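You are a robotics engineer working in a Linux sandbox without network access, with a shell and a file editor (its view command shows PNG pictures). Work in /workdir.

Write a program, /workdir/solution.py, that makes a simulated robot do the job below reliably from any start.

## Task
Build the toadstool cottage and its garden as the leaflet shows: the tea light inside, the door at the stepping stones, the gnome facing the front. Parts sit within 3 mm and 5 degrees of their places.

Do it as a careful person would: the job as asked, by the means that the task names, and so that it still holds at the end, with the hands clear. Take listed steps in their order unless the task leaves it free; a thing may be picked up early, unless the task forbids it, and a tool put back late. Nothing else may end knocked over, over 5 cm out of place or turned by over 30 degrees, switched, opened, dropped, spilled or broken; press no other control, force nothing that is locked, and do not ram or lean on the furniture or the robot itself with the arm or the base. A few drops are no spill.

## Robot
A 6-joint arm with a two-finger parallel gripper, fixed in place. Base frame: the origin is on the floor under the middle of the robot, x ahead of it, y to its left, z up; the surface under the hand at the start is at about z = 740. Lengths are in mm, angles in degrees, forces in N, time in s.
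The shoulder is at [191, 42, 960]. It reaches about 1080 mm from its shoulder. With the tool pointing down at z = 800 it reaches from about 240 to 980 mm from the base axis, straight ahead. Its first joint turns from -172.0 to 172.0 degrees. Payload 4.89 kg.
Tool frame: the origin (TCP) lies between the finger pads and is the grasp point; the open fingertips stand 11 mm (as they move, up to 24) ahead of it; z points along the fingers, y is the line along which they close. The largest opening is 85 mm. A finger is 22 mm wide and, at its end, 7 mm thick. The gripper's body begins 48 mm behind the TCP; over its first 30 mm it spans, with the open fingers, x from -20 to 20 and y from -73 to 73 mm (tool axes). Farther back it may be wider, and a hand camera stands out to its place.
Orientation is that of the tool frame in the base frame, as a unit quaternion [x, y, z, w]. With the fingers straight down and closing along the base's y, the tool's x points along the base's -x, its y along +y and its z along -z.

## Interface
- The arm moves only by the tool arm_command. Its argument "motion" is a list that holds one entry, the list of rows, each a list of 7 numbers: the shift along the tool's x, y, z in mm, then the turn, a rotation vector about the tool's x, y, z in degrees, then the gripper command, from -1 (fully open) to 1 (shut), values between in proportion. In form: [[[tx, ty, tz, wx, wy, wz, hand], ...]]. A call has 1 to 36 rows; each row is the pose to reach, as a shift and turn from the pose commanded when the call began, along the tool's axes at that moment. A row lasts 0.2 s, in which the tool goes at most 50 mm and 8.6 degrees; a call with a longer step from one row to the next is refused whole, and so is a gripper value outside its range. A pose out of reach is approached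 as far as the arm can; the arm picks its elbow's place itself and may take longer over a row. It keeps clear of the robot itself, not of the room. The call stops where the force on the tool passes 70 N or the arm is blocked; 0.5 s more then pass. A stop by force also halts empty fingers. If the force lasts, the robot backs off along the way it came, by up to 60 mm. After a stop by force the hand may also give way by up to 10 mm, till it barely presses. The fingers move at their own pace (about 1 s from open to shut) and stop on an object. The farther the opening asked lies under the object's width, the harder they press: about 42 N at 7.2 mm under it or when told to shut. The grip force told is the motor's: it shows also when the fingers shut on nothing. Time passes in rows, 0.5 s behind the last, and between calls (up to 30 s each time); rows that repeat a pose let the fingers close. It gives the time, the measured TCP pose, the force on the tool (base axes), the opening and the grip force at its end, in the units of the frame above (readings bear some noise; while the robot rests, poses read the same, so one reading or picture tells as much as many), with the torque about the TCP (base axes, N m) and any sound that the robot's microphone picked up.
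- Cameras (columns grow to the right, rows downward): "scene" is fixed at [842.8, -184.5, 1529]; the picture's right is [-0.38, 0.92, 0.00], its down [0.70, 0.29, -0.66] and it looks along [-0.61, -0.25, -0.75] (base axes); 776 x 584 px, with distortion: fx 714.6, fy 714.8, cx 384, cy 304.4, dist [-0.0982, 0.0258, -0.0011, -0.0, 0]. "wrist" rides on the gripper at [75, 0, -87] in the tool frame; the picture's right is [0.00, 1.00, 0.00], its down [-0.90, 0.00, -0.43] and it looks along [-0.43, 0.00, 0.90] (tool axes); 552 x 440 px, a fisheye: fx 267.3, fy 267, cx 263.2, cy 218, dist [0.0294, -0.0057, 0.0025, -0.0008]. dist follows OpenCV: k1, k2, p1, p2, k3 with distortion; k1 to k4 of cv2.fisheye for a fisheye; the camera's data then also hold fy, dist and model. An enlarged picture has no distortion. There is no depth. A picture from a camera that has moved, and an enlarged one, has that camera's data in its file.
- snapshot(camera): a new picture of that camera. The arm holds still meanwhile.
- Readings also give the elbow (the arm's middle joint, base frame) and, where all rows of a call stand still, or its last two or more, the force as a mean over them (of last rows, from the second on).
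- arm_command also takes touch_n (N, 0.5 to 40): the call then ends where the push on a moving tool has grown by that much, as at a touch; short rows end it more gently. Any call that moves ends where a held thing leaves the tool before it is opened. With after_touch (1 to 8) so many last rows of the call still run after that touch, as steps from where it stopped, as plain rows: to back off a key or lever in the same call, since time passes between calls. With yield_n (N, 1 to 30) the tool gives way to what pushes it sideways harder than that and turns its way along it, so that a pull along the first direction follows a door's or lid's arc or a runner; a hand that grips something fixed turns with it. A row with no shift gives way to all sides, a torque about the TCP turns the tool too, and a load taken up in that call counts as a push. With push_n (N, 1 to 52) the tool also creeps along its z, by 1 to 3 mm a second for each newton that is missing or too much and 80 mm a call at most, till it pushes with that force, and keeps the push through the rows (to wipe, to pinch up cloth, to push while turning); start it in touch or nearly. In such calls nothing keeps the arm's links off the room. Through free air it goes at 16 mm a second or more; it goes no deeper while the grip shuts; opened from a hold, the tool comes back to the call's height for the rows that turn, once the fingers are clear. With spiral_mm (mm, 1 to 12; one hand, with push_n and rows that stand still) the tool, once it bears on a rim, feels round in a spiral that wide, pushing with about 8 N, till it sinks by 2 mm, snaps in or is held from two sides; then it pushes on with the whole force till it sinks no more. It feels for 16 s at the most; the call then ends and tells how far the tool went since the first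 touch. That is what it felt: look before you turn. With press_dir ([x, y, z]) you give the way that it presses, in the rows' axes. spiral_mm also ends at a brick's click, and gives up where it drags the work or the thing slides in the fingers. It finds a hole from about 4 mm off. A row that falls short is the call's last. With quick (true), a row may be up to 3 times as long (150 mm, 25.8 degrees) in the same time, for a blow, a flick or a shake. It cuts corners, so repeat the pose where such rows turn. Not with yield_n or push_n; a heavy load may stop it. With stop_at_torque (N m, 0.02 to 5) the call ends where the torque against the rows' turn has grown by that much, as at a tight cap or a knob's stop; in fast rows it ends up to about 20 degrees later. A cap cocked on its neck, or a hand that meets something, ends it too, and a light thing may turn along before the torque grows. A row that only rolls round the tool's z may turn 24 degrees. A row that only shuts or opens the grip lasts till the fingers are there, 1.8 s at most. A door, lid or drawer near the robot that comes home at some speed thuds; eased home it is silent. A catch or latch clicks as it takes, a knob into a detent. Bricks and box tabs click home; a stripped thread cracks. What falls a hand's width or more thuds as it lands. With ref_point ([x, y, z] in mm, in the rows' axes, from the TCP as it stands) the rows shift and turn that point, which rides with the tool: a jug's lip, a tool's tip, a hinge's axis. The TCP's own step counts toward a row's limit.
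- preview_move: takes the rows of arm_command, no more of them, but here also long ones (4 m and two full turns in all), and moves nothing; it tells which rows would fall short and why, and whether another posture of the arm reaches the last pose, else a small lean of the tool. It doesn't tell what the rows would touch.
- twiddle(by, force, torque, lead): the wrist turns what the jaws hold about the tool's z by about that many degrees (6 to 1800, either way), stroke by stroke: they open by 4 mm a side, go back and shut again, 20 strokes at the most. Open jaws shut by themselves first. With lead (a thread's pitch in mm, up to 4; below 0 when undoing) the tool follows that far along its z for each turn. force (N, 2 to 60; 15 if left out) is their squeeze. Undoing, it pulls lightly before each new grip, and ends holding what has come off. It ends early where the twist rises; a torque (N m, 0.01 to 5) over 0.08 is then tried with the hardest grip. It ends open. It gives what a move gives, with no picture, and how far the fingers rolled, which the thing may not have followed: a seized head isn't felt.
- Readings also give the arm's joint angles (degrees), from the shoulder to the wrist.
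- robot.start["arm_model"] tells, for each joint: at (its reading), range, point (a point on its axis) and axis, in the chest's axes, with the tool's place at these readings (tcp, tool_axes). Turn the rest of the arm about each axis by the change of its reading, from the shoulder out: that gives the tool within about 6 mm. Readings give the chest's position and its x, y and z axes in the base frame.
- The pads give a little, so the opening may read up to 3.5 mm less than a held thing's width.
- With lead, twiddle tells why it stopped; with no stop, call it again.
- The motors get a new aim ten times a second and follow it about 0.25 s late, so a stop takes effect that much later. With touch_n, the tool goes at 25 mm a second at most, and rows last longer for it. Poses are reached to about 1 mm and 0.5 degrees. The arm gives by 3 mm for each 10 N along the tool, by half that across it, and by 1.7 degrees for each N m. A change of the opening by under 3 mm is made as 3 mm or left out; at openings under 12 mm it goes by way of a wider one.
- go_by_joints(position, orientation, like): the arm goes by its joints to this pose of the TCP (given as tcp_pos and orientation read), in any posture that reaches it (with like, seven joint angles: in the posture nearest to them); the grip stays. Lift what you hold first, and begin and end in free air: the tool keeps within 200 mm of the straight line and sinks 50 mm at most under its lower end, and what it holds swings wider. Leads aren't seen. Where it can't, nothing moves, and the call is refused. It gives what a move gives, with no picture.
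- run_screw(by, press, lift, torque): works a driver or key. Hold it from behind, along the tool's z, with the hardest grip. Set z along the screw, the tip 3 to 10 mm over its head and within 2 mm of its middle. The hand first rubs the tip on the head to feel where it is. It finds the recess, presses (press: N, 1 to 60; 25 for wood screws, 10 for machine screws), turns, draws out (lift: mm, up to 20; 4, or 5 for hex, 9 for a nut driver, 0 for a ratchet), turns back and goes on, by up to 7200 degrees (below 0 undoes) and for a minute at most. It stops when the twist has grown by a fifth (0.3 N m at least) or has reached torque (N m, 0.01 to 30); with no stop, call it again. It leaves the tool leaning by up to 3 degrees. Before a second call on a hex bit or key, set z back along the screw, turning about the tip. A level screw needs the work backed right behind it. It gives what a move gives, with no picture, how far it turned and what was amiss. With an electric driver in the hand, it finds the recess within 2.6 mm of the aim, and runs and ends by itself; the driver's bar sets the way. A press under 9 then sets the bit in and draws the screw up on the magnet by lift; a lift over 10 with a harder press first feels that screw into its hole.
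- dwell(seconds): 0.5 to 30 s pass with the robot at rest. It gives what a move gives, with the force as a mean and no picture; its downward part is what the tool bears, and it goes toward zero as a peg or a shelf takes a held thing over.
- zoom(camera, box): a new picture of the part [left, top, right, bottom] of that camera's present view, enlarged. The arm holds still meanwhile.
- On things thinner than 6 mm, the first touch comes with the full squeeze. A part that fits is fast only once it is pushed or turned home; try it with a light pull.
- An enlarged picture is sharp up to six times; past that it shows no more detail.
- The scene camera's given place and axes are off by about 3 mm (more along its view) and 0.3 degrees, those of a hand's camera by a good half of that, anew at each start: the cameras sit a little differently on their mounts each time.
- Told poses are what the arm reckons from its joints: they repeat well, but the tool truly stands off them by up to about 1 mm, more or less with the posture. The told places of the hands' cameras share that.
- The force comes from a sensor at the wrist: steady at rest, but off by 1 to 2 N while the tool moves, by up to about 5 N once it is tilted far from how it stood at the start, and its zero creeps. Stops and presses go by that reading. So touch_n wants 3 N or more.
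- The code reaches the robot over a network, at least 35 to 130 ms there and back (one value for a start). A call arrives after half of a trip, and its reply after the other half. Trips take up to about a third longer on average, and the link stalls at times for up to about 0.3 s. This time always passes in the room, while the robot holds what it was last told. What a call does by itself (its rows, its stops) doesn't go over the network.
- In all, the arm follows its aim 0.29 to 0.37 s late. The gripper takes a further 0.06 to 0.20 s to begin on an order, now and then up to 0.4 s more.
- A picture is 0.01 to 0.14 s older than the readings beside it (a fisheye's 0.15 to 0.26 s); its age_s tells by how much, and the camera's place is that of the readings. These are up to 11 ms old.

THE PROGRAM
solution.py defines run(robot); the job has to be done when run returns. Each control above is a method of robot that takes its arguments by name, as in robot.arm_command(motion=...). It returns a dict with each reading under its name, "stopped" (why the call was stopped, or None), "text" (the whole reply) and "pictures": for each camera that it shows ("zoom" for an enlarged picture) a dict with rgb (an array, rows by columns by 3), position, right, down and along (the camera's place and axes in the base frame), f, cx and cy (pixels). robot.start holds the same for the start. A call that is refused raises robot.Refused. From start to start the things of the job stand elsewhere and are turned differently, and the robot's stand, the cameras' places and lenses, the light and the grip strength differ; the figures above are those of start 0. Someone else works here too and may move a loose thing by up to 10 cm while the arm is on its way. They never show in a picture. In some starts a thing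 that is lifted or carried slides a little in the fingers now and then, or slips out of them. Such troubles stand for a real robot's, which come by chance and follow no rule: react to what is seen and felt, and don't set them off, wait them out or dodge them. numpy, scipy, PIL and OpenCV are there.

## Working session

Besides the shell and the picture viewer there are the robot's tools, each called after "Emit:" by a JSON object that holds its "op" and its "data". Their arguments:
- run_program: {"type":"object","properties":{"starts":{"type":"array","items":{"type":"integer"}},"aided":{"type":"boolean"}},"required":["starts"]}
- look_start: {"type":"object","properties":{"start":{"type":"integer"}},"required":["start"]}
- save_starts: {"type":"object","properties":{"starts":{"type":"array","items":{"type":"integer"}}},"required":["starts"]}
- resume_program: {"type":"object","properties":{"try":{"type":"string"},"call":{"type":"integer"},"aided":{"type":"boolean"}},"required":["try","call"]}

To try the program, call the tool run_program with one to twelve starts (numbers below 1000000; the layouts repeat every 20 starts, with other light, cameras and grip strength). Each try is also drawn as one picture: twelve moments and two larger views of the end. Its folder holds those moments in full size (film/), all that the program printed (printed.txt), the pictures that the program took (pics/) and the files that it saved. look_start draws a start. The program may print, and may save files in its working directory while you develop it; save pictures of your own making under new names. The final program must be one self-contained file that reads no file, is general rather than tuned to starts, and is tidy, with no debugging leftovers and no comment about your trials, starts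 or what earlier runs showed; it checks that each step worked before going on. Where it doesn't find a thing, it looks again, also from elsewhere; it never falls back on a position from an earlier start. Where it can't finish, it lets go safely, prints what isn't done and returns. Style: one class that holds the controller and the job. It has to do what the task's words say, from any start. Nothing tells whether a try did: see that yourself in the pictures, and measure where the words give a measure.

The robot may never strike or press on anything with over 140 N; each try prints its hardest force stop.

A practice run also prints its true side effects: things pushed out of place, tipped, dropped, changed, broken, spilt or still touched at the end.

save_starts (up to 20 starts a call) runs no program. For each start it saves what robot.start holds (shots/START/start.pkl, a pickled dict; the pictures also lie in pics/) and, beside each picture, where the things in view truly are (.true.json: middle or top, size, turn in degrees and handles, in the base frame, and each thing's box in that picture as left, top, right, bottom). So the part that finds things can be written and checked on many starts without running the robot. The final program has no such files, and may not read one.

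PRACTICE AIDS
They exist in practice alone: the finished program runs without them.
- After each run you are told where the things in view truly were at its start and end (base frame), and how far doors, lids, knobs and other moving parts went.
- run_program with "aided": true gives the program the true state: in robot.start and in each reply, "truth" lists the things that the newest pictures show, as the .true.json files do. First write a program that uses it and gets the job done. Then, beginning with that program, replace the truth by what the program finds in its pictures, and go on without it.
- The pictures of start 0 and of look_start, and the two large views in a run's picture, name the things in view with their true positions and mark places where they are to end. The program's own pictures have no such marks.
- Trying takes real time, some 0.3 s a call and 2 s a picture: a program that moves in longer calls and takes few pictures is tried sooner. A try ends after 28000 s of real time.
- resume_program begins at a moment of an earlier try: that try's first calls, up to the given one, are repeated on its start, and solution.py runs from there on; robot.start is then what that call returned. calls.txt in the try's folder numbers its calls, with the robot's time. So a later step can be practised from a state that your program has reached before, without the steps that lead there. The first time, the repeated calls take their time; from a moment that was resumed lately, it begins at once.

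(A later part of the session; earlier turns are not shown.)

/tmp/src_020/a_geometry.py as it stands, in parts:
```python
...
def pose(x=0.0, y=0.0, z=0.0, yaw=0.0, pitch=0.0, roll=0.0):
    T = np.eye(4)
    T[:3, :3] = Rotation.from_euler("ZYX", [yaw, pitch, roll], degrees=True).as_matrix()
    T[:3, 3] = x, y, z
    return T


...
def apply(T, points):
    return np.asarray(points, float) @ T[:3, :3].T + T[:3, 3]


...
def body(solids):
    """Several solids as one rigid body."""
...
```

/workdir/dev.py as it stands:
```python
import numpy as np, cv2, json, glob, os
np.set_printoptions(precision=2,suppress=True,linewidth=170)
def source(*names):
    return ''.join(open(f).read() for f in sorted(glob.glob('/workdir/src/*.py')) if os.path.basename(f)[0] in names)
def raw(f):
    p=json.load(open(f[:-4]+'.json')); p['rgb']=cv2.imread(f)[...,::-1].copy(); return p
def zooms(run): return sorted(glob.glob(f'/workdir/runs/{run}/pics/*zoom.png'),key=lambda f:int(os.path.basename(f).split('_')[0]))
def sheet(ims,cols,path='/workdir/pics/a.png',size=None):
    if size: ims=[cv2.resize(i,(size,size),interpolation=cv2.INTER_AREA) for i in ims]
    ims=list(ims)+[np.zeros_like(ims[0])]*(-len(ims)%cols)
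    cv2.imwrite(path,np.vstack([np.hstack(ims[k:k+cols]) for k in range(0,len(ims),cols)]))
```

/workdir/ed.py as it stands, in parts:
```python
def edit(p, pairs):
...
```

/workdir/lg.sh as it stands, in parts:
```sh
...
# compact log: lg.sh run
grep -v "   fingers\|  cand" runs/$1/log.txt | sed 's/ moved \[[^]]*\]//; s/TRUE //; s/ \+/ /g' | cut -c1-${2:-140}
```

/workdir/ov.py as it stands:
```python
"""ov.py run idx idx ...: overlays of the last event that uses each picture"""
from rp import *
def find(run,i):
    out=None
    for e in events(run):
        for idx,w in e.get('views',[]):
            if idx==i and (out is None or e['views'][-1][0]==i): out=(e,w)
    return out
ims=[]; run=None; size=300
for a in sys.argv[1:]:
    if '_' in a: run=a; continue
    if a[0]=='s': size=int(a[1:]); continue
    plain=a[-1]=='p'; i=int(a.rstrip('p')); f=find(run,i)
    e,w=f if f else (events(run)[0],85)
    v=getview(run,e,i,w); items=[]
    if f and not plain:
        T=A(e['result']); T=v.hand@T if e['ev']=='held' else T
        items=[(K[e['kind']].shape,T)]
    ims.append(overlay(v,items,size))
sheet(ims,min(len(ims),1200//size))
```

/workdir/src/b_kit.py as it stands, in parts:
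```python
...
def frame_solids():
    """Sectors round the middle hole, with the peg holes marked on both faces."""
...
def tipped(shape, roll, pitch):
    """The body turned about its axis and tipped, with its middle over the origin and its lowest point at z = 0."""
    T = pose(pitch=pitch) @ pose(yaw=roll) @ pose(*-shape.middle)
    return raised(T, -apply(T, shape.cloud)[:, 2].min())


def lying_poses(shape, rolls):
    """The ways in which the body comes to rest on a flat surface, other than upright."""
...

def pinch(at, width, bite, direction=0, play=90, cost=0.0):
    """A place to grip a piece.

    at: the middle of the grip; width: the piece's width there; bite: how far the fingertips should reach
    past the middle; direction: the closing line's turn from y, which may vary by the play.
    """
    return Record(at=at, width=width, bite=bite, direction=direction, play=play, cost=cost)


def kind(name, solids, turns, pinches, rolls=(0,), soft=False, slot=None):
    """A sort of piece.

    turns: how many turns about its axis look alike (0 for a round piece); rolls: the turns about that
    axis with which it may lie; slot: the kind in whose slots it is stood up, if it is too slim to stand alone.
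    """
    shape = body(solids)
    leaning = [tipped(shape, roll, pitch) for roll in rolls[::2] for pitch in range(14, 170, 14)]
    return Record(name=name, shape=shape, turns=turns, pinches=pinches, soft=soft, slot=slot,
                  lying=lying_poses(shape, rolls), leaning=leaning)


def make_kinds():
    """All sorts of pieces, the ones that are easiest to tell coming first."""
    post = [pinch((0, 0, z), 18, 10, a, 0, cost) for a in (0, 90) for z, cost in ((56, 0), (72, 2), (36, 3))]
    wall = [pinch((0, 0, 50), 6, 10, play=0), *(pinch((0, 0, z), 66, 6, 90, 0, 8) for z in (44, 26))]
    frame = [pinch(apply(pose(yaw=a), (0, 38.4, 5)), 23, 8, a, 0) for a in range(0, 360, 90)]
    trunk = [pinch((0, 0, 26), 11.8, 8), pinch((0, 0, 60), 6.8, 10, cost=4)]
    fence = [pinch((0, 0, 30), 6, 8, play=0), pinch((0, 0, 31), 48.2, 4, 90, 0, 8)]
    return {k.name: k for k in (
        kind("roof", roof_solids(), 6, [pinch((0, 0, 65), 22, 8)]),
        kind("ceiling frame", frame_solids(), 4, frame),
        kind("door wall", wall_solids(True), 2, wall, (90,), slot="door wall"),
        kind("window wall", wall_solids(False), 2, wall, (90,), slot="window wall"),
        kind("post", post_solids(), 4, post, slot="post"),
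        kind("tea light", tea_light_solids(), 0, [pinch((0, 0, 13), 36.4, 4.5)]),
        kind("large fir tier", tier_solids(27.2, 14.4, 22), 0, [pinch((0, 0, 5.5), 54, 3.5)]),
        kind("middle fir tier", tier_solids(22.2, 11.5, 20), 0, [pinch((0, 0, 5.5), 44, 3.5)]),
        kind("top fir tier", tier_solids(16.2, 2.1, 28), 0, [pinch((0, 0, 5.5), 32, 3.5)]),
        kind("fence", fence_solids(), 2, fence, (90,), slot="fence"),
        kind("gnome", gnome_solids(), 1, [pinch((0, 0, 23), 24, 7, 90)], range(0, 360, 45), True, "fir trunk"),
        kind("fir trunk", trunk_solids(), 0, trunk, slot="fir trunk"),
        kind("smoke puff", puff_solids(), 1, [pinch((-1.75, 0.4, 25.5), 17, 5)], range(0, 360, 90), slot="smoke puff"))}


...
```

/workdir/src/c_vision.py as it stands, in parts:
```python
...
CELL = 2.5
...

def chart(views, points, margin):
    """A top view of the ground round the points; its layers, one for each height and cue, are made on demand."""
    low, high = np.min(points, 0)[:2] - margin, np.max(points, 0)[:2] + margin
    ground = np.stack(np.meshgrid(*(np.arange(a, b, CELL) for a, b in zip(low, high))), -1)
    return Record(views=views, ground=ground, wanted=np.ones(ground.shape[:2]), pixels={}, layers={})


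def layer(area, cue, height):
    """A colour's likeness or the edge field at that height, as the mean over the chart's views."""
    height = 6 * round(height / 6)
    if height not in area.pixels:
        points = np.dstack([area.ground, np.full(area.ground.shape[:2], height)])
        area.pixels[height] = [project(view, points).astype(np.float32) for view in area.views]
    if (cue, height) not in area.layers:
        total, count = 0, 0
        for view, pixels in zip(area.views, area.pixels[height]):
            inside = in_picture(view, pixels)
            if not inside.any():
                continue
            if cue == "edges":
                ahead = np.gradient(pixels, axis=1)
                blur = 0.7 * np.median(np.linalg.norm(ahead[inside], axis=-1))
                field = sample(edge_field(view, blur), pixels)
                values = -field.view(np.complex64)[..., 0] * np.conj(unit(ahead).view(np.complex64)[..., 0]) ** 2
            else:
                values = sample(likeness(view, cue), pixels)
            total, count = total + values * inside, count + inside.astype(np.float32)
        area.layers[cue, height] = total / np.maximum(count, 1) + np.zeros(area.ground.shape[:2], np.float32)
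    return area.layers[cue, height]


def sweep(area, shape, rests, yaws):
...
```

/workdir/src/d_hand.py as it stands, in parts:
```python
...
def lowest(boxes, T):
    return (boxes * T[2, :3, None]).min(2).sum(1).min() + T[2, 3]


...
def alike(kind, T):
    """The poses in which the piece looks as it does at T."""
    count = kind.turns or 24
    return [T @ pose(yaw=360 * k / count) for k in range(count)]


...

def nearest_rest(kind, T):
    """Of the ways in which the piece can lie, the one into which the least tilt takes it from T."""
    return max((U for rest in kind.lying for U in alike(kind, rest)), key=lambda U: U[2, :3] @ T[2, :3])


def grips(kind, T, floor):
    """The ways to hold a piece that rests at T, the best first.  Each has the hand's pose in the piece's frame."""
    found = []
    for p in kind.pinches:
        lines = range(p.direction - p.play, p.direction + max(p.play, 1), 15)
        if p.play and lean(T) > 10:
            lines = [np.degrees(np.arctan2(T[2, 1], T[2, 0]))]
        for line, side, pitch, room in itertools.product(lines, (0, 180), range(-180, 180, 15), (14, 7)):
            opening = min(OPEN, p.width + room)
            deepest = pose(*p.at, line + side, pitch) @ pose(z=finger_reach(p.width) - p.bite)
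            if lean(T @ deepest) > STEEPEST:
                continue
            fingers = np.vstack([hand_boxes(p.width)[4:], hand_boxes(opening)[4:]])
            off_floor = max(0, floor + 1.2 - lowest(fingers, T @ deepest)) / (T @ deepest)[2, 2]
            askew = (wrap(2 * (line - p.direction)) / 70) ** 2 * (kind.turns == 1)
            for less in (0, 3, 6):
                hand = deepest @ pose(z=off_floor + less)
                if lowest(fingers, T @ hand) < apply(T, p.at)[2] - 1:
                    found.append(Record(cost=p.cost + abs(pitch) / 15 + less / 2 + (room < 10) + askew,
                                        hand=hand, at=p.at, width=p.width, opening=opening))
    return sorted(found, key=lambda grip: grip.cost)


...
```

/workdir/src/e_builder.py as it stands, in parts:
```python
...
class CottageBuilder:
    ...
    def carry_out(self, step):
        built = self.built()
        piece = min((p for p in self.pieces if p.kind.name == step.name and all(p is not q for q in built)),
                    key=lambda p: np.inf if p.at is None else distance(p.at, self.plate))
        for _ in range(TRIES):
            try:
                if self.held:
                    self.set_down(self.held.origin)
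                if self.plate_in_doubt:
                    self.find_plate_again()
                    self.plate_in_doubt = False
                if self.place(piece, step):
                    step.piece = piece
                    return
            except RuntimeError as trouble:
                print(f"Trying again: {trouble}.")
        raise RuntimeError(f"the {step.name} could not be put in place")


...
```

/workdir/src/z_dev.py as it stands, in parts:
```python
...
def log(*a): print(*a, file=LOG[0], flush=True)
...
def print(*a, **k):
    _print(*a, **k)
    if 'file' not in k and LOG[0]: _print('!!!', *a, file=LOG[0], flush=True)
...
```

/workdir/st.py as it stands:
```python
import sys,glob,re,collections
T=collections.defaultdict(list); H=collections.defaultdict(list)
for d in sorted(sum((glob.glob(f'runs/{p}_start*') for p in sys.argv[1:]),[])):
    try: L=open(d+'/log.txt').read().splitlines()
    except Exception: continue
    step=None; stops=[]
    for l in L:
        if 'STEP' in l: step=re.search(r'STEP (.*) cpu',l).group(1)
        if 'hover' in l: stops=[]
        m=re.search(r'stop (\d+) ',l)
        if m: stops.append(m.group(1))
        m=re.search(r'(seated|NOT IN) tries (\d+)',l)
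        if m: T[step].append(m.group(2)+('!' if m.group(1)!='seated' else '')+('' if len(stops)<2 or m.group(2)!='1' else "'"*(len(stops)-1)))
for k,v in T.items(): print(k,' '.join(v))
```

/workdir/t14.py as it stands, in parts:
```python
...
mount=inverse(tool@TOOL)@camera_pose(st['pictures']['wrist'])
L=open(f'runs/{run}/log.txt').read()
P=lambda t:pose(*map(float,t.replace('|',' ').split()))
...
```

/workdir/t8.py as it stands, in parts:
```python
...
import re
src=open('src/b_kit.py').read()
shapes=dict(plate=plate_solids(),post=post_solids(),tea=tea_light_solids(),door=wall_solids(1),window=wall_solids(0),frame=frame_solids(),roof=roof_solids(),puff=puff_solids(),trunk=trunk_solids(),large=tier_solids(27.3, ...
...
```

View /workdir/pics/a.png

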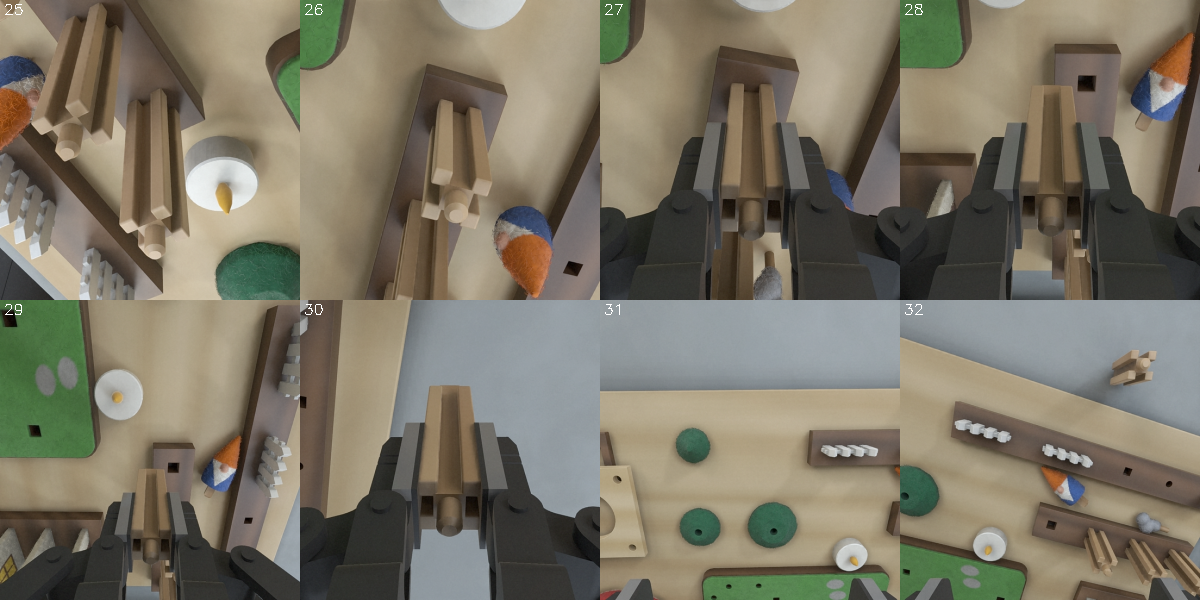

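```bash
cd /workdir
cat > dr.py <<'E'
"""dr.py runs: per step: drop pose, troubles (counted), last fit before first trouble"""
import sys,re,itertools
for run in sys.argv[1:]:
    L=open(f'runs/{run}/log.txt').read().splitlines(); print('==',run)
    steps=[]
    for l in L:
        if 'STEP' in l: steps.append([l])
        elif steps: steps[-1].append(l)
    for S in steps:
        out=[]; last=''
        for l in S[1:]:
            if ' fit ' in l: last=re.sub(r' moved \[[^]]*\]','',l.split(' fit ')[1]).replace('TRUE ',''); last=re.sub(' +',' ',last[last.find('['):])
            if 'DROP' in l: out.append('DROP')
            if l.startswith('!!!') and not (out and out[-1]=='DROP' and 'slipped' in l):
                t=l.replace('!!! ','').replace('Trying again: ','').replace('the ','')
                if not out or not out[-1].startswith(t): out.append(t+(' '+last if 'GAVE' not in t else ''))
                else: out[-1]+='+'
        name=re.search(r'STEP (.*) cpu',S[0]).group(1)
        if out: print(S[0].split()[0],name,'|',' | '.join(out)[:520])
E
python dr.py 021_start4 021_start9 021_start12 021_start13 021_start19; python st.py 021
```

```text
== 021_start4
144 post | DROP
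383 tea light | DROP
554 window wall | DROP | window wall does not go in. [91, 92, 93] (475.8 -668.6 746.3|-179.2 0.0 0.0) 0.56 d=[ 0.2 -0.4 8.7] yaw 1 tilt 18+
1470 window wall | DROP | fingers did not close on window wall. [274, 275, 276, 277] (243.1 -433.8 765.5|178.9 0.8 112.1) 0.71 d=[0.2 0.2 0.5] yaw 179 tilt 114 | GAVE UP window wall
3149 window wall | DROP
3335 ceiling frame | DROP | there is no room to grip ceiling frame. [329, 330, 331] (95.2 -496.5 765.5|179.7 -0.1 179.9) 0.78 d=[-0.2 -0.5 0.4] yaw 0 tilt 0++++++ | GAVE UP ceiling frame
3648 large fir tier | DROP
3787 middle fir tier | DROP
3904 top fir tier | DROP | top fir tier is not to be found. [429] (226.5 -700.3 783.6|-154.0 84.9 -169.5) 0.09 d=[ 154.1 404.6 -772.4] yaw -33 tilt 126++++++ | GAVE UP top fir tier
5128 fence | DROP
5239 fence | DROP | there is no room to grip fence. [646, 647] (526.3 -799.7 739.6|90.2 -0.3 10.3) 0.52  | fence is not to be found. [690, 691] (523.2 -795.4 746.3|79.1 0.0 0.0) 0.33  | there is no room to grip fence. [704, 705, 706] (525.5 -805.5 799.8|-112.9 2.1 167.4) 0.51 ++++ | GAVE UP fence
6923 gnome | DROP | gnome does not sit right. [748, 749, 750] (296.8 -616.8 753.3|4.9 0.0 0.0) 0.65 + | Not done: window wall, ceiling frame, roof, smoke puff, top fir tier, fence [767, 768, 769] (296.8 -616.6 753.3|-0.6 0.0 0.0) 0.65 
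== 021_start9
88 post | DROP
201 post | DROP
427 tea light | DROP
598 window wall | window wall slipped in fingers. [87, 88, 89] (543.9 -688.4 750.6|0.2 0.0 0.0) 0.79 d=[ 1.1 0.4 -0.6] yaw 0 tilt 0
708 window wall | DROP | fingers met something at window wall. [119, 120, 121, 122] (480.0 -725.8 750.5|-59.0 4.2 63.5) 0.72 d=[1. 0.5 0.2] yaw -59 tilt 65
1025 door wall | DROP
1141 ceiling frame | DROP | there is no room to grip ceiling frame. [168, 169, 170] (136.5 -545.4 763.8|90.9 -3.8 -176.3) 0.84 d=[ 0.8 0.1 -0.9] yaw 1 tilt 5++++++ | GAVE UP ceiling frame
1302 fir trunk | DROP
1482 middle fir tier | DROP
1596 top fir tier | DROP
1764 fence | DROP | there is no room to grip fence. [274, 275] (520.7 -797.9 745.5|-101.9 1.1 -6.8) 0.47 ++++++ | GAVE UP fence
3065 gnome | DROP | Not done: ceiling frame, roof, smoke puff, fence [317, 318, 319] (295.2 -615.6 754.6|-0.1 0.0 0.0) 0.66 
== 021_start12
201 post | DROP | there is no room to grip post. [39, 40, 41] (545.2 -486.4 756.6|-88.7 89.5 100.1) 0.56 d=[-1.2 -0.2 -0.6] yaw -47 tilt 90++++++ | GAVE UP post
1264 window wall | DROP
1373 window wall | DROP
1487 fir trunk | DROP
1811 middle fir tier | DROP
2093 gnome | gnome does not sit right. [199, 200, 201] (295.1 -614.7 754.1|-4.6 0.0 0.0) 0.65  | Not done: post, window wall, door wall, ceiling frame, roof, smoke puff [205, 206, 207] (295.2 -614.8 754.1|-2.0 0.0 0.0) 0.63 
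== 021_start13
88 post | DROP
200 post | DROP
581 post | DROP | there is no room to grip post. [96, 97, 98] (490.4 -489.1 755.8|-98.2 89.1 83.9) 0.57 d=[-1. 0.5 0.1] yaw -92 tilt 90++++++ | GAVE UP post
10794 post | DROP | there is no room to grip post. [125, 126, 127] (490.3 -489.2 755.8|-97.4 89.2 84.7) 0.58 d=[-0.9 0.5 0.1] yaw -92 tilt 90++++++ | GAVE UP post
22463 window wall | DROP
22579 fir trunk | DROP
22692 large fir tier | DROP
22919 fence | DROP
23026 fence | DROP | there is no room to grip fence. [277, 278] (386.8 -793.3 799.8|-72.7 -8.8 -168.8) 0.49 ++++++ | GAVE UP fence
25201 gnome | DROP | Not done: post, post, window wall, window wall, door wall, ceiling frame, roof, smoke puff, fence [397, 398, 399] (245.9 -615.2 754.0|1.5 0.0 0.0) 0.66 
== 021_start19
146 post | DROP
413 post | DROP
524 post | DROP | there is no room to grip post. [83, 84] (361.4 -573.5 765.4|178.2 0.0 0.0) 0.54 d=[ -1.4 -2.5 -11.9] yaw 0 tilt 0++++++ | GAVE UP post
11282 window wall | DROP
11353 window wall | DROP
11463 fir trunk | DROP | there is no room to grip fir trunk. [145, 146, 147] (377.6 -532.7 748.8|17.8 86.6 -162.4) 0.55 d=[123.8 116.8 18.6] yaw -53 tilt 72+++++
19321 middle fir tier | DROP
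19436 top fir tier | DROP
19547 fence | DROP | there is no room to grip fence. [243, 244] (380.8 -395.7 750.9|0.1 0.5 0.0) 0.68 ++++++ | GAVE UP fence
21317 fence | there is no room to grip fence. [257, 258] (381.1 -396.1 749.3|0.1 0.0 0.0) 0.65 +++++++ | GAVE UP fence
23290 gnome | DROP | Not done: post, window wall, door wall, ceiling frame, roof, smoke puff, fence, fence [317, 318, 319] (246.2 -563.3 753.3|-0.5 0.0 0.0) 0.66 
post 0 0 0 0 0 20! 2! 0 0 20! 2! 0 0 0 0 0 0 0 0 0 0
tea light 1!'' 1!'' 1!'' 1!'' 1!'' 1!'' 1!'' 1!'' 0 0 0 0 0
window wall 0 0 0 0 19! 0 19! 0 19 2! 0 2! 0 2! 1'' 2! 1' 2! 1!'' 2! 2! 1'' 0 0 0 1' 0
fir trunk 20! 2! 0 0 0 0 1''
large fir tier 0 0 0 0 0
middle fir tier 0 0 0 0 0
top fir tier 0 0 0 0
fence 0 0 0 0 0
gnome 0 0 0 19! 1'' 1'' 0 0 0
door wall 0 0
```

```bash
cd /workdir; python ov.py s240 021_start4 91 93 274 277 646 647 705 021_start9 274 275 122 021_start12 39 41 021_start13 96 98 277 278 021_start19 83 84 145 147 243 244 257 258 021_start9 168
```

```text
(no output)
```

View /workdir/pics/a.png

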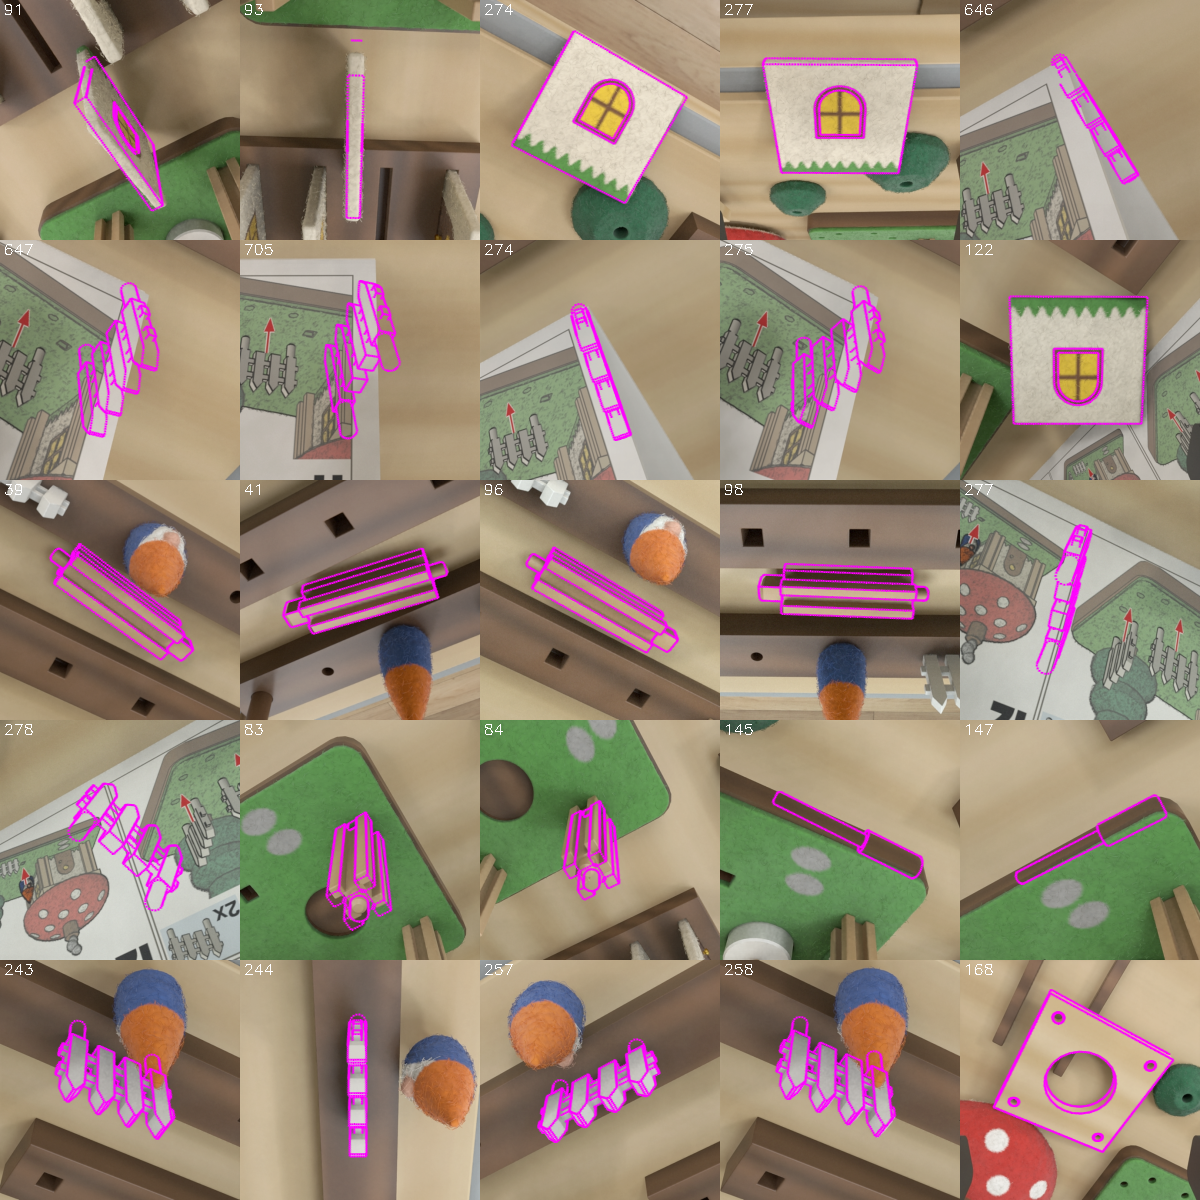

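```bash
cd /workdir; for r in 021_start4:5239 021_start9:1764 021_start13:23026 021_start19:11463; do run=${r%:*}; n=${r#*:}; awk -v n=$n '$1==n&&/STEP/{f=1} f' runs/$run/log.txt | grep -v "fingers" | sed 's/ moved \[[^]]*\]//; s/TRUE //; s/ \+/ /g' | cut -c1-150 | sed -n 6,16p; echo; done
```

```text
5272 4892 DROP fence (295.0 -563.3 841.3|0.2 -0.2 0.0)
5296 4911 cand fence 1.4s 0.00(290.3 -753.6 746.4|-0.1 0.0 0.0) 0.00(239.7 -756.1 742.7|-164.8 0.0 0.0)
5296 4911 cand fence 7.0s 0.17(246.0 -777.4 763.6|-98.6 -10.9 87.2) 0.15(247.1 -391.6 748.7|25.1 3.2 84.8)
5296 4911 cand fence 7.1s 0.31(243.6 -400.7 747.1|6.0 4.6 14.2) 0.30(286.7 -757.3 765.3|-177.1 2.0 27.5)
5302 4932 fit fence [636] (249.4 -408.0 746.2|7.6 4.8 13.9) 0.15 
5309 4938 fit fence [637] (249.0 -592.7 746.3|2.3 0.0 0.0) 0.00 
5351 4968 cand fence 3.0s 0.00(512.5 -758.7 749.8|-0.9 0.0 0.0) 0.00(343.4 -760.9 748.1|0.7 0.0 0.0)
5351 4968 cand fence 4.0s 0.72(526.6 -792.5 740.9|84.5 0.0 0.0)
5359 4980 fit fence [646] (526.6 -794.7 741.4|90.2 -0.3 10.2) 0.64 
5366 4986 fit fence [646, 647] (526.3 -799.7 739.6|90.2 -0.3 10.3) 0.52 
5420 4986 plan 32.1s NONE

1800 1980 DROP fence (430.5 -447.1 794.8|-0.2 0.1 -1.3)
1824 1999 cand fence 1.0s 0.40(283.0 -378.1 746.1|-0.0 0.0 0.0) 0.39(271.6 -378.2 745.8|179.9 0.0 0.0)
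1824 1999 cand fence 9.7s 0.41(577.8 -380.6 749.7|178.6 0.0 0.0) 0.40(283.0 -378.1 746.1|-0.0 0.0 0.0)
1824 1999 cand fence 11.4s 0.48(256.2 -384.9 788.8|0.9 -3.4 170.3) 0.40(292.5 -381.0 789.4|11.3 -1.6 166.6)
1830 2018 fit fence [262] (256.0 -383.7 787.8|2.3 -2.7 169.2) 0.00 
1837 2025 fit fence [263] (589.7 -378.6 740.9|178.3 0.0 0.0) 0.00 
1844 2032 fit fence [264] (282.9 -382.5 740.9|0.4 0.0 0.0) 0.00 
1851 2039 fit fence [265] (262.4 -592.2 747.6|0.0 0.0 0.0) 0.00 
1893 2070 cand fence 2.1s 0.00(232.0 -760.4 747.4|0.2 0.0 0.0) 0.00(447.2 -757.4 747.4|0.0 0.0 0.0)
1893 2070 cand fence 2.8s 0.69(526.1 -792.6 747.7|-94.4 0.0 0.0)
1902 2081 fit fence [274] (521.5 -795.4 747.4|-101.7 -0.3 -6.7) 0.66 

23056 5960 DROP fence (381.2 -446.8 818.8|0.1 0.0 0.0)
23080 5977 cand fence 0.7s 0.44(527.2 -380.3 747.8|178.8 0.0 0.0) 0.43(522.8 -380.8 747.7|1.0 0.0 0.0)
23080 5977 cand fence 3.3s 0.44(527.2 -380.3 747.8|178.8 0.0 0.0) 0.43(522.8 -380.8 747.7|1.0 0.0 0.0)
23080 5977 cand fence 4.0s 0.50(238.5 -384.5 788.2|0.7 -2.3 170.1) 0.46(520.5 -390.7 747.2|179.8 -2.3 8.9)
23086 5990 fit fence [242] (231.4 -391.4 788.0|1.7 -2.1 170.5) 0.00 
23093 5996 fit fence [243] (528.7 -379.9 747.0|-179.8 0.0 0.0) 0.00 
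23098 5999 fit fence [244] (527.1 -376.6 740.3|177.8 0.0 0.0) 0.00 
23105 6006 fit fence [245] (205.9 -588.5 754.0|0.7 0.0 0.0) 0.00 
23147 6036 cand fence 2.1s 0.00(194.9 -761.1 748.1|-0.1 0.0 0.0) 0.00(383.9 -760.6 747.7|1.0 0.0 0.0)
23147 6036 cand fence 5.7s 0.51(477.8 -787.2 746.5|86.2 0.0 0.0) 0.43(321.9 -787.1 767.1|-90.2 -14.1 88.2)
23147 6036 cand fence 8.1s 0.56(482.2 -780.7 762.6|-92.7 0.0 6.6) 0.35(482.3 -796.2 786.6|-87.5 2.3 166.4)

11493 3198 DROP fir trunk (449.8 -458.6 841.3|-11.6 0.1 0.4)
11517 3216 cand fir trunk 1.2s 0.45(323.8 -395.8 746.7|0.0 0.0 0.0) 0.36(449.3 -614.5 743.6|0.0 0.0 0.0)
11517 3216 cand fir trunk 6.8s 0.67(371.5 -486.2 757.9|-171.0 87.2 -166.5) 0.61(450.5 -636.3 768.8|-146.8 88.0 -150.8)
11523 3230 fit fir trunk [139] (371.2 -493.9 756.7|-167.9 87.7 -163.7) 0.39 d=[47.4 80.9 9.9] yaw -53 tilt 72
11529 3236 fit fir trunk [139, 140] (372.2 -490.8 759.6|-178.4 83.0 -175.6) 0.39 d=[46.7 76.9 10.5] yaw -53 tilt 72
11535 3244 fit fir trunk [139, 140, 141] (375.1 -491.0 758.0|-179.1 81.7 -176.3) 0.41 d=[43.9 77. 12.9] yaw -53 tilt 72
11541 3249 fit fir trunk [142] (453.3 -642.0 769.6|-161.5 86.3 -163.7) 0.32 d=[-34.7 224.5 -2. ] yaw -53 tilt 72
11548 3255 fit fir trunk [142, 143] (454.2 -642.1 770.0|-144.9 88.0 -146.2) 0.42 d=[-35.6 225.2 -3.8] yaw -53 tilt 72
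11555 3261 fit fir trunk [142, 143, 144] (453.8 -641.6 769.4|-147.1 87.9 -148.1) 0.42 d=[-35.2 224.9 -3.1] yaw -53 tilt 72
11562 3267 fit fir trunk [145] (370.6 -525.3 760.1|7.8 81.7 -175.3) 0.58 d=[130.4 111.4 10.9] yaw -53 tilt 72
11569 3273 fit fir trunk [145, 146] (374.4 -530.0 753.7|9.4 83.5 -171.1) 0.50 d=[126.8 114.3 16. ] yaw -53 tilt 72
```

```bash
cd /workdir; python ov.py s300 021_start4 632p 633p 634p 635p 021_start9 258p 259p 260p 261p 021_start13 238p 239p 240p 241p 021_start19 135p 136p 137p 138p; cat rp.py
```

```text
from dev import *
exec(source('a','b','c','d'))
import sys,re
def replies(run): return [json.loads(l) for l in open(f'/workdir/runs/{run}/replies.txt')]
def events(run): return [json.loads(l) for l in open(f'/workdir/runs/{run}/events.txt')]
K=make_kinds(); A=np.array
def fmt(T):
    import warnings; warnings.filterwarnings('ignore','Gimbal')
    y, p, r = Rotation.from_matrix(T[:3, :3]).as_euler('ZYX', degrees=True)
    return '(%.1f %.1f %.1f|%.1f %.1f %.1f)' % (*T[:3, 3], y, p, r)
def vec(T): return np.r_[T[:3,3],Rotation.from_matrix(T[:3,:3]).as_rotvec(degrees=True)]
_Z={}
def getview(run,e,index,width):
    if run not in _Z: _Z[run]=zooms(run)
    p=raw(_Z[run][index]); told=shifted(camera_pose(p),-A(e['told_offset']))
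    v=make_view(p,told@A(e['mount_error']),e['cast']); v.hand=told@inverse(A(e['mount'])); v.index=index; v.width=width
    v.fingers=body([solid(box(*b),'dark',12) for b in hand_boxes(width)[1:]]); v.others=[(v.fingers,v.hand)]
    return v
def overlay(view,items,size=400,gamma=.75):
    zoom=size/view.rgb.shape[0]
    im=(255*(view.rgb/255)**gamma).astype(np.uint8)[...,::-1].copy()
    im=cv2.resize(im,(size,size),interpolation=cv2.INTER_AREA)
    for (sh,T),c in zip(items,((255,0,255),(255,255,0),(0,255,255))):
        for p in trace(view,sh,T,3000).pixels: cv2.circle(im,(int(round(((p[0]+.5)*zoom-.5)*8)),int(round(((p[1]+.5)*zoom-.5)*8))),4,c,-1,cv2.LINE_AA,3)
    cv2.putText(im,str(getattr(view,'index','')),(3,14),0,.5,(255,255,255),1)
    return im
```

View /workdir/pics/a.png

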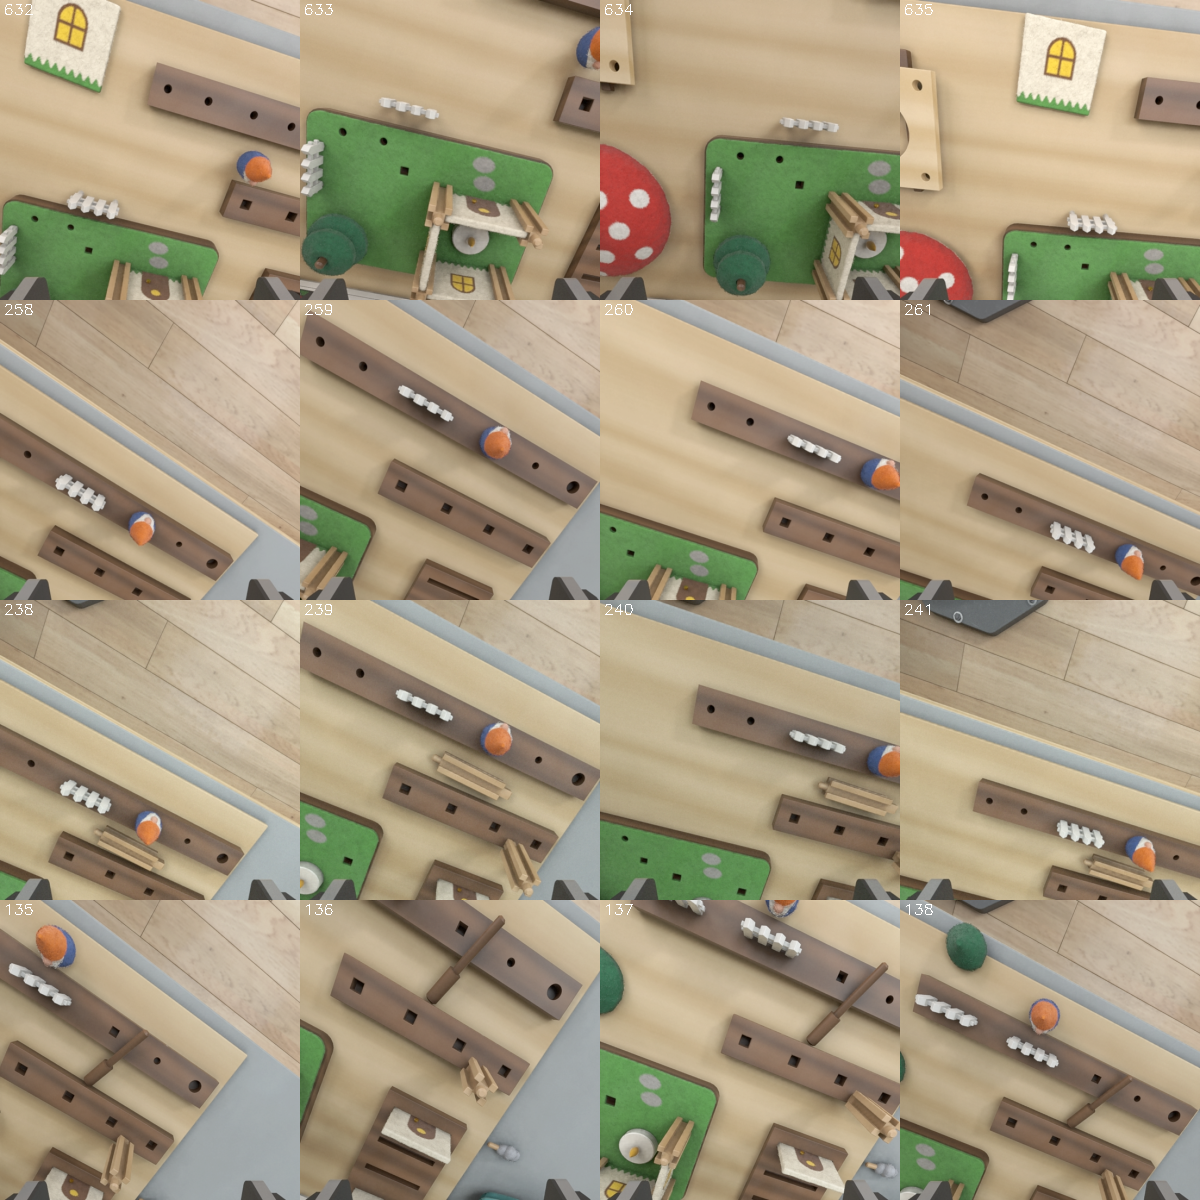

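```bash
cd /workdir
awk '$1==1470&&/STEP/{f=1} f' runs/021_start4/log.txt | sed 's/ moved \[[^]]*\]//; s/TRUE //; s/ \+/ /g' | cut -c1-135 | grep -v "cand\|fit" | sed -n 4,48p; cat dev.py
```

```text
1498 1796 fingers 0.0 6.0
1504 1803 DROP window wall (410.1 -665.7 860.7|-90.2 -0.4 -0.2)
!!! Trying again: the window wall slipped in the fingers.
1545 1846 plan 0.7s NONE
1545 1846 plan 0.5s NONE
1602 1846 plan ahead 9.1s cost 13.8 grip (0.0 15.6 41.6|90.0 45.0 -0.0) 80 hand (544.7 -672.0 790.9|90.2 45.0 0.0)
1604 1846 plan 4.5s cost 18.0 grip (0.0 17.0 44.0|90.0 90.0 0.0) 80 hand (234.9 -431.9 766.6|-45.0 0.0 0.0)
1616 1881 fingers 0.0 65.7
1626 1891 SLID [205, 206] (-0.0 -3.0 0.0|-0.0 0.0 -0.0)
1626 1891 hover [206] 65.7 (-0.2 0.0 -0.0|-0.1 -0.0 0.0) d=[-0.5 -0.8 0.4] yaw -135 tilt 87
1627 1893 stop 4 to z 787.6 at [234.9, -431.8, 792.5] [-0.3, 0.4, 0.1] 65.7 
1629 1894 SLID [205, 207] (-0.0 -2.2 0.0|-0.0 0.0 0.0)
1634 1900 stop 4 to z 765.9 at [234.5, -431.7, 790.8] [0.5, -0.1, -0.1] 65.7 
1636 1901 SLID [205, 208] (-0.0 -1.8 0.0|-0.0 0.0 0.0)
1637 1903 NOT IN tries 2 (-0.2 24.7 0.1|-0.1 0.0 0.1)
1643 1906 SLID [205, 209] (-0.0 -1.8 -0.0|-0.0 0.0 0.0)
1643 1906 hover [209] 65.7 (0.1 -0.0 0.0|0.2 0.0 -0.0) d=[-0. -0.3 -0.1] yaw -135 tilt 89
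1646 1914 stop 4 to z 765.5 at [212.0, -409.6, 769.3] [0.3, -0.7, 1.1] 65.7 
1646 1914 seated tries 0 (0.1 0.9 -0.2|0.1 0.1 0.1)
1667 1935 plan 0.6s NONE
1793 1935 plan 40.2s NONE
1850 1935 plan ahead 8.1s cost 13.8 grip (0.0 15.6 41.6|90.0 45.0 -0.0) 80 hand (544.7 -672.0 790.9|90.2 45.0 0.0)
1873 1935 plan 6.9s cost 13.0 grip (0.0 16.5 35.5|90.0 60.0 -0.0) 80 hand (240.9 -437.9 766.1|-45.0 -30.0 0.0)
1888 1991 fingers 0.0 65.7
1897 1997 hover [215] 65.7 (-0.1 0.0 0.0|0.2 -0.1 0.0) d=[-0.2 -0.7 0. ] yaw -134 tilt 92
1898 2000 stop 4 to z 784.0 at [242.2, -438.9, 787.9] [-0.5, 0.2, 1.6] 65.7 
1906 2008 stop 4 to z 763.0 at [241.1, -438.8, 787.8] [-0.8, 0.4, 1.5] 65.7 
1909 2010 NOT IN tries 2 (0.4 23.2 -0.0|0.2 0.0 -0.2)
1915 2014 hover [218] 65.7 (0.1 0.0 -0.0|0.2 -0.1 0.0) d=[-0.3 -1.7 -0.8] yaw -135 tilt 92
1918 2021 stop 4 to z 763.0 at [218.7, -415.6, 767.8] [0.0, 0.3, 1.7] 65.7 
1919 2023 stop 8 to z 763.0 at [218.7, -415.6, 767.5] [-0.2, 0.1, 2.0] 65.7 
1919 2023 seated tries 0 (-0.4 1.1 0.2|0.2 0.3 -0.6)
1940 2044 plan 1.0s NONE
2066 2044 plan 38.3s NONE
2123 2044 plan ahead 8.8s cost 13.8 grip (0.0 15.6 41.6|90.0 45.0 -0.0) 80 hand (544.7 -672.0 790.9|90.2 45.0 0.0)
2146 2044 plan 7.4s cost 13.0 grip (0.0 16.6 35.6|90.0 60.0 -0.0) 80 hand (240.9 -437.9 766.2|-45.0 -30.0 0.0)
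2161 2102 fingers 0.0 65.7
2170 2107 hover [224] 65.7 (-0.1 0.0 0.0|0.6 -0.3 -0.0) d=[ 0.3 -0.6 -0.6] yaw -134 tilt 92
2171 2110 stop 4 to z 784.0 at [241.2, -438.6, 788.4] [-0.8, 0.0, 1.2] 65.7 
2175 2114 stop 4 to z 762.9 at [241.1, -438.5, 788.4] [-0.2, 0.6, 1.8] 65.7 
2178 2116 NOT IN tries 2 (-0.1 24.3 -0.1|0.4 -0.3 -0.2)
2184 2120 hover [227] 65.7 (0.2 -0.0 0.0|0.5 -0.3 -0.0) d=[ 0.3 -0.6 -1. ] yaw -134 tilt 92
2189 2129 stop 4 to z 762.9 at [218.0, -416.0, 768.8] [-0.6, 0.6, 1.3] 65.7 
2190 2131 stop 8 to z 762.9 at [217.8, -415.9, 768.5] [-0.6, -0.2, 2.0] 65.7 
2191 2133 stop 14 to z 762.9 at [217.7, -415.9, 767.9] [-0.9, 0.5, 2.5] 65.7 
import numpy as np, cv2, json, glob, os
np.set_printoptions(precision=2,suppress=True,linewidth=170)
def source(*names):
    return ''.join(open(f).read() for f in sorted(glob.glob('/workdir/src/*.py')) if os.path.basename(f)[0] in names)
def raw(f):
    p=json.load(open(f[:-4]+'.json')); p['rgb']=cv2.imread(f)[...,::-1].copy(); return p
def zooms(run): return sorted(glob.glob(f'/workdir/runs/{run}/pics/*zoom.png'),key=lambda f:int(os.path.basename(f).split('_')[0]))
def sheet(ims,cols,path='/workdir/pics/a.png',size=None):
    if size: ims=[cv2.resize(i,(size,size),interpolation=cv2.INTER_AREA) for i in ims]
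    ims=list(ims)+[np.zeros_like(ims[0])]*(-len(ims)%cols)
    cv2.imwrite(path,np.vstack([np.hstack(ims[k:k+cols]) for k in range(0,len(ims),cols)]))
```

```bash
cd /workdir; cat ed.py; cp -r src /tmp/src_021; cat > /tmp/e1.py <<'E'
from ed import edit
edit('b_kit.py',[
('''def pinch(at, width, bite, direction=0, play=90, cost=0.0):''','''def pinch(at, width, bite, direction=0, play=90, cost=0.0, least=1.0):'''),
('''    at: the middle of the grip; width: the piece's width there; bite: how far the fingertips should reach
    past the middle; direction: the closing line's turn from y, which may vary by the play.
    """
    return Record(at=at, width=width, bite=bite, direction=direction, play=play, cost=cost)''',
'''    at: the middle of the grip; width: the piece's width there; bite, least: how far the fingertips should
    and must reach past the middle; direction: the closing line's turn from y, which may vary by the play.
    """
    return Record(at=at, width=width, bite=bite, direction=direction, play=play, cost=cost, least=least)'''),
('''def kind(name, solids, turns, pinches, rolls=(0,), soft=False, slot=None):''','''def kind(name, solids, turns, pinches, rolls=(0,), soft=False, slots=(), reversible=False):'''),
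(('''    axis with which it may lie; slot:''','''def make_kinds'''),
'''    axis with which it may lie; slots: the kinds in whose slots it is stood up, if it is too slim to stand alone.
    """
    shape = body(solids)
    leaning = [tipped(shape, roll, pitch) for roll in rolls[::2] for pitch in range(14, 90 if reversible else 170, 14)]
    return Record(name=name, shape=shape, turns=turns, pinches=pinches, soft=soft, slots=slots,
                  lying=[] if reversible else lying_poses(shape, rolls), leaning=leaning)


'''),
('''    post = [pinch((0, 0, z), 18, 10, a, 0, cost) for a in (0, 90) for z, cost in ((56, 0), (72, 2), (36, 3))]
''','''    post = [pinch((0, 0, z), 18, 10, a, 0, cost, -4) for a in (0, 90) for z, cost in ((56, 0), (72, 2), (36, 3), (20, 5))]
    wall_slots = ("door wall", "window wall")
'''),
('''frame_solids(), 4, frame),''','''frame_solids(), 4, frame, reversible=True),'''),
('''slot="door wall"''','slots=wall_slots'),('''slot="window wall"''','slots=wall_slots'),
('''slot="post"''','slots=["post"]'),('''slot="fence"''','slots=["fence"]'),('''True, "fir trunk")''','True, ["fir trunk"])'),
('''slot="fir trunk"''','slots=["fir trunk"]'),('''range(0, 360, 90), slot="smoke puff"))}''','''range(0, 360, 90),
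             slots=["smoke puff"]))}'''),
])
edit('d_hand.py',[
('''range(-180, 180, 15), (14, 7)):''','''range(-180, 180, 15), (14, 7, 4)):'''),
('''            for less in (0, 3, 6):
                hand = deepest @ pose(z=off_floor + less)
                if lowest(fingers, T @ hand) < apply(T, p.at)[2] - 1:
                    found.append(Record(cost=p.cost + abs(pitch) / 15 + less / 2 + (room < 10) + askew,
''','''            for less in range(0, 13, 3):
                hand = deepest @ pose(z=off_floor + less)
                if lowest(fingers, T @ hand) < apply(T, p.at)[2] - p.least:
                    found.append(Record(cost=p.cost + abs(pitch) / 15 + less / 2 + (14 / room) ** 2 / 3 + askew,
'''),
(('''def nearest_rest''','''def grips'''),'''def rests_from(kind, T):
    """The ways in which the piece can lie, in the order of the tilt that takes it there from T."""
    nearness = lambda U: U[2, :3] @ T[2, :3]
    return sorted((max(alike(kind, rest), key=nearness) for rest in kind.lying), key=nearness, reverse=True)


'''),
])
edit('c_vision.py',[
(('''def chart(''','''def layer('''),'''def chart(views, points, margin, earlier=()):
    """A top view of the ground round the points; its layers, one for each height and cue, are made on demand.

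    Edges that the earlier views show as well do not count in it.
    """
    low, high = np.min(points, 0)[:2] - margin, np.max(points, 0)[:2] + margin
    ground = np.stack(np.meshgrid(*(np.arange(a, b, CELL) for a, b in zip(low, high))), -1)
    return Record(views=views, ground=ground, wanted=np.ones(ground.shape[:2]), pixels={}, layers={},
                  earlier=chart(earlier, points, margin) if earlier else None)


'''),
('''np.zeros(area.ground.shape[:2], np.float32)
''','''np.zeros(area.ground.shape[:2], np.float32)
        if cue == "edges" and area.earlier:
            area.layers[cue, height] = area.layers[cue, height] - layer(area.earlier, cue, height)
'''),
])
E
python /tmp/e1.py; sed -n '/^def kind/,/^def make_racks/p' src/b_kit.py | head -20
```

```text
def edit(p, pairs):
    p='/workdir/src/'+p if '/' not in p else p
    s=open(p).read()
    for a,b in pairs:
        if isinstance(a,tuple):
            i=s.index(a[0]); j=s.index(a[1],i) if a[1] else len(s); s=s[:i]+b+s[j:]
        else:
            assert a in s,(p,a); s=s.replace(a,b)
    open(p,'w').write(s)
def kind(name, solids, turns, pinches, rolls=(0,), soft=False, slots=(), reversible=False):
    """A sort of piece.

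    turns: how many turns about its axis look alike (0 for a round piece); rolls: the turns about that
    axis with which it may lie; slots: the kinds in whose slots it is stood up, if it is too slim to stand alone.
    """
    shape = body(solids)
    leaning = [tipped(shape, roll, pitch) for roll in rolls[::2] for pitch in range(14, 90 if reversible else 170, 14)]
    return Record(name=name, shape=shape, turns=turns, pinches=pinches, soft=soft, slots=slots,
                  lying=[] if reversible else lying_poses(shape, rolls), leaning=leaning)


def make_kinds():
    """All sorts of pieces, the ones that are easiest to tell coming first."""
    post = [pinch((0, 0, z), 18, 10, a, 0, cost, -4) for a in (0, 90) for z, cost in ((56, 0), (72, 2), (36, 3), (20, 5))]
    wall_slots = ("door wall", "window wall")
    wall = [pinch((0, 0, 50), 6, 10, play=0), *(pinch((0, 0, z), 66, 6, 90, 0, 8) for z in (44, 26))]
    frame = [pinch(apply(pose(yaw=a), (0, 38.4, 5)), 23, 8, a, 0) for a in range(0, 360, 90)]
    trunk = [pinch((0, 0, 26), 11.8, 8), pinch((0, 0, 60), 6.8, 10, cost=4)]
    fence = [pinch((0, 0, 30), 6, 8, play=0), pinch((0, 0, 31), 48.2, 4, 90, 0, 8)]
```

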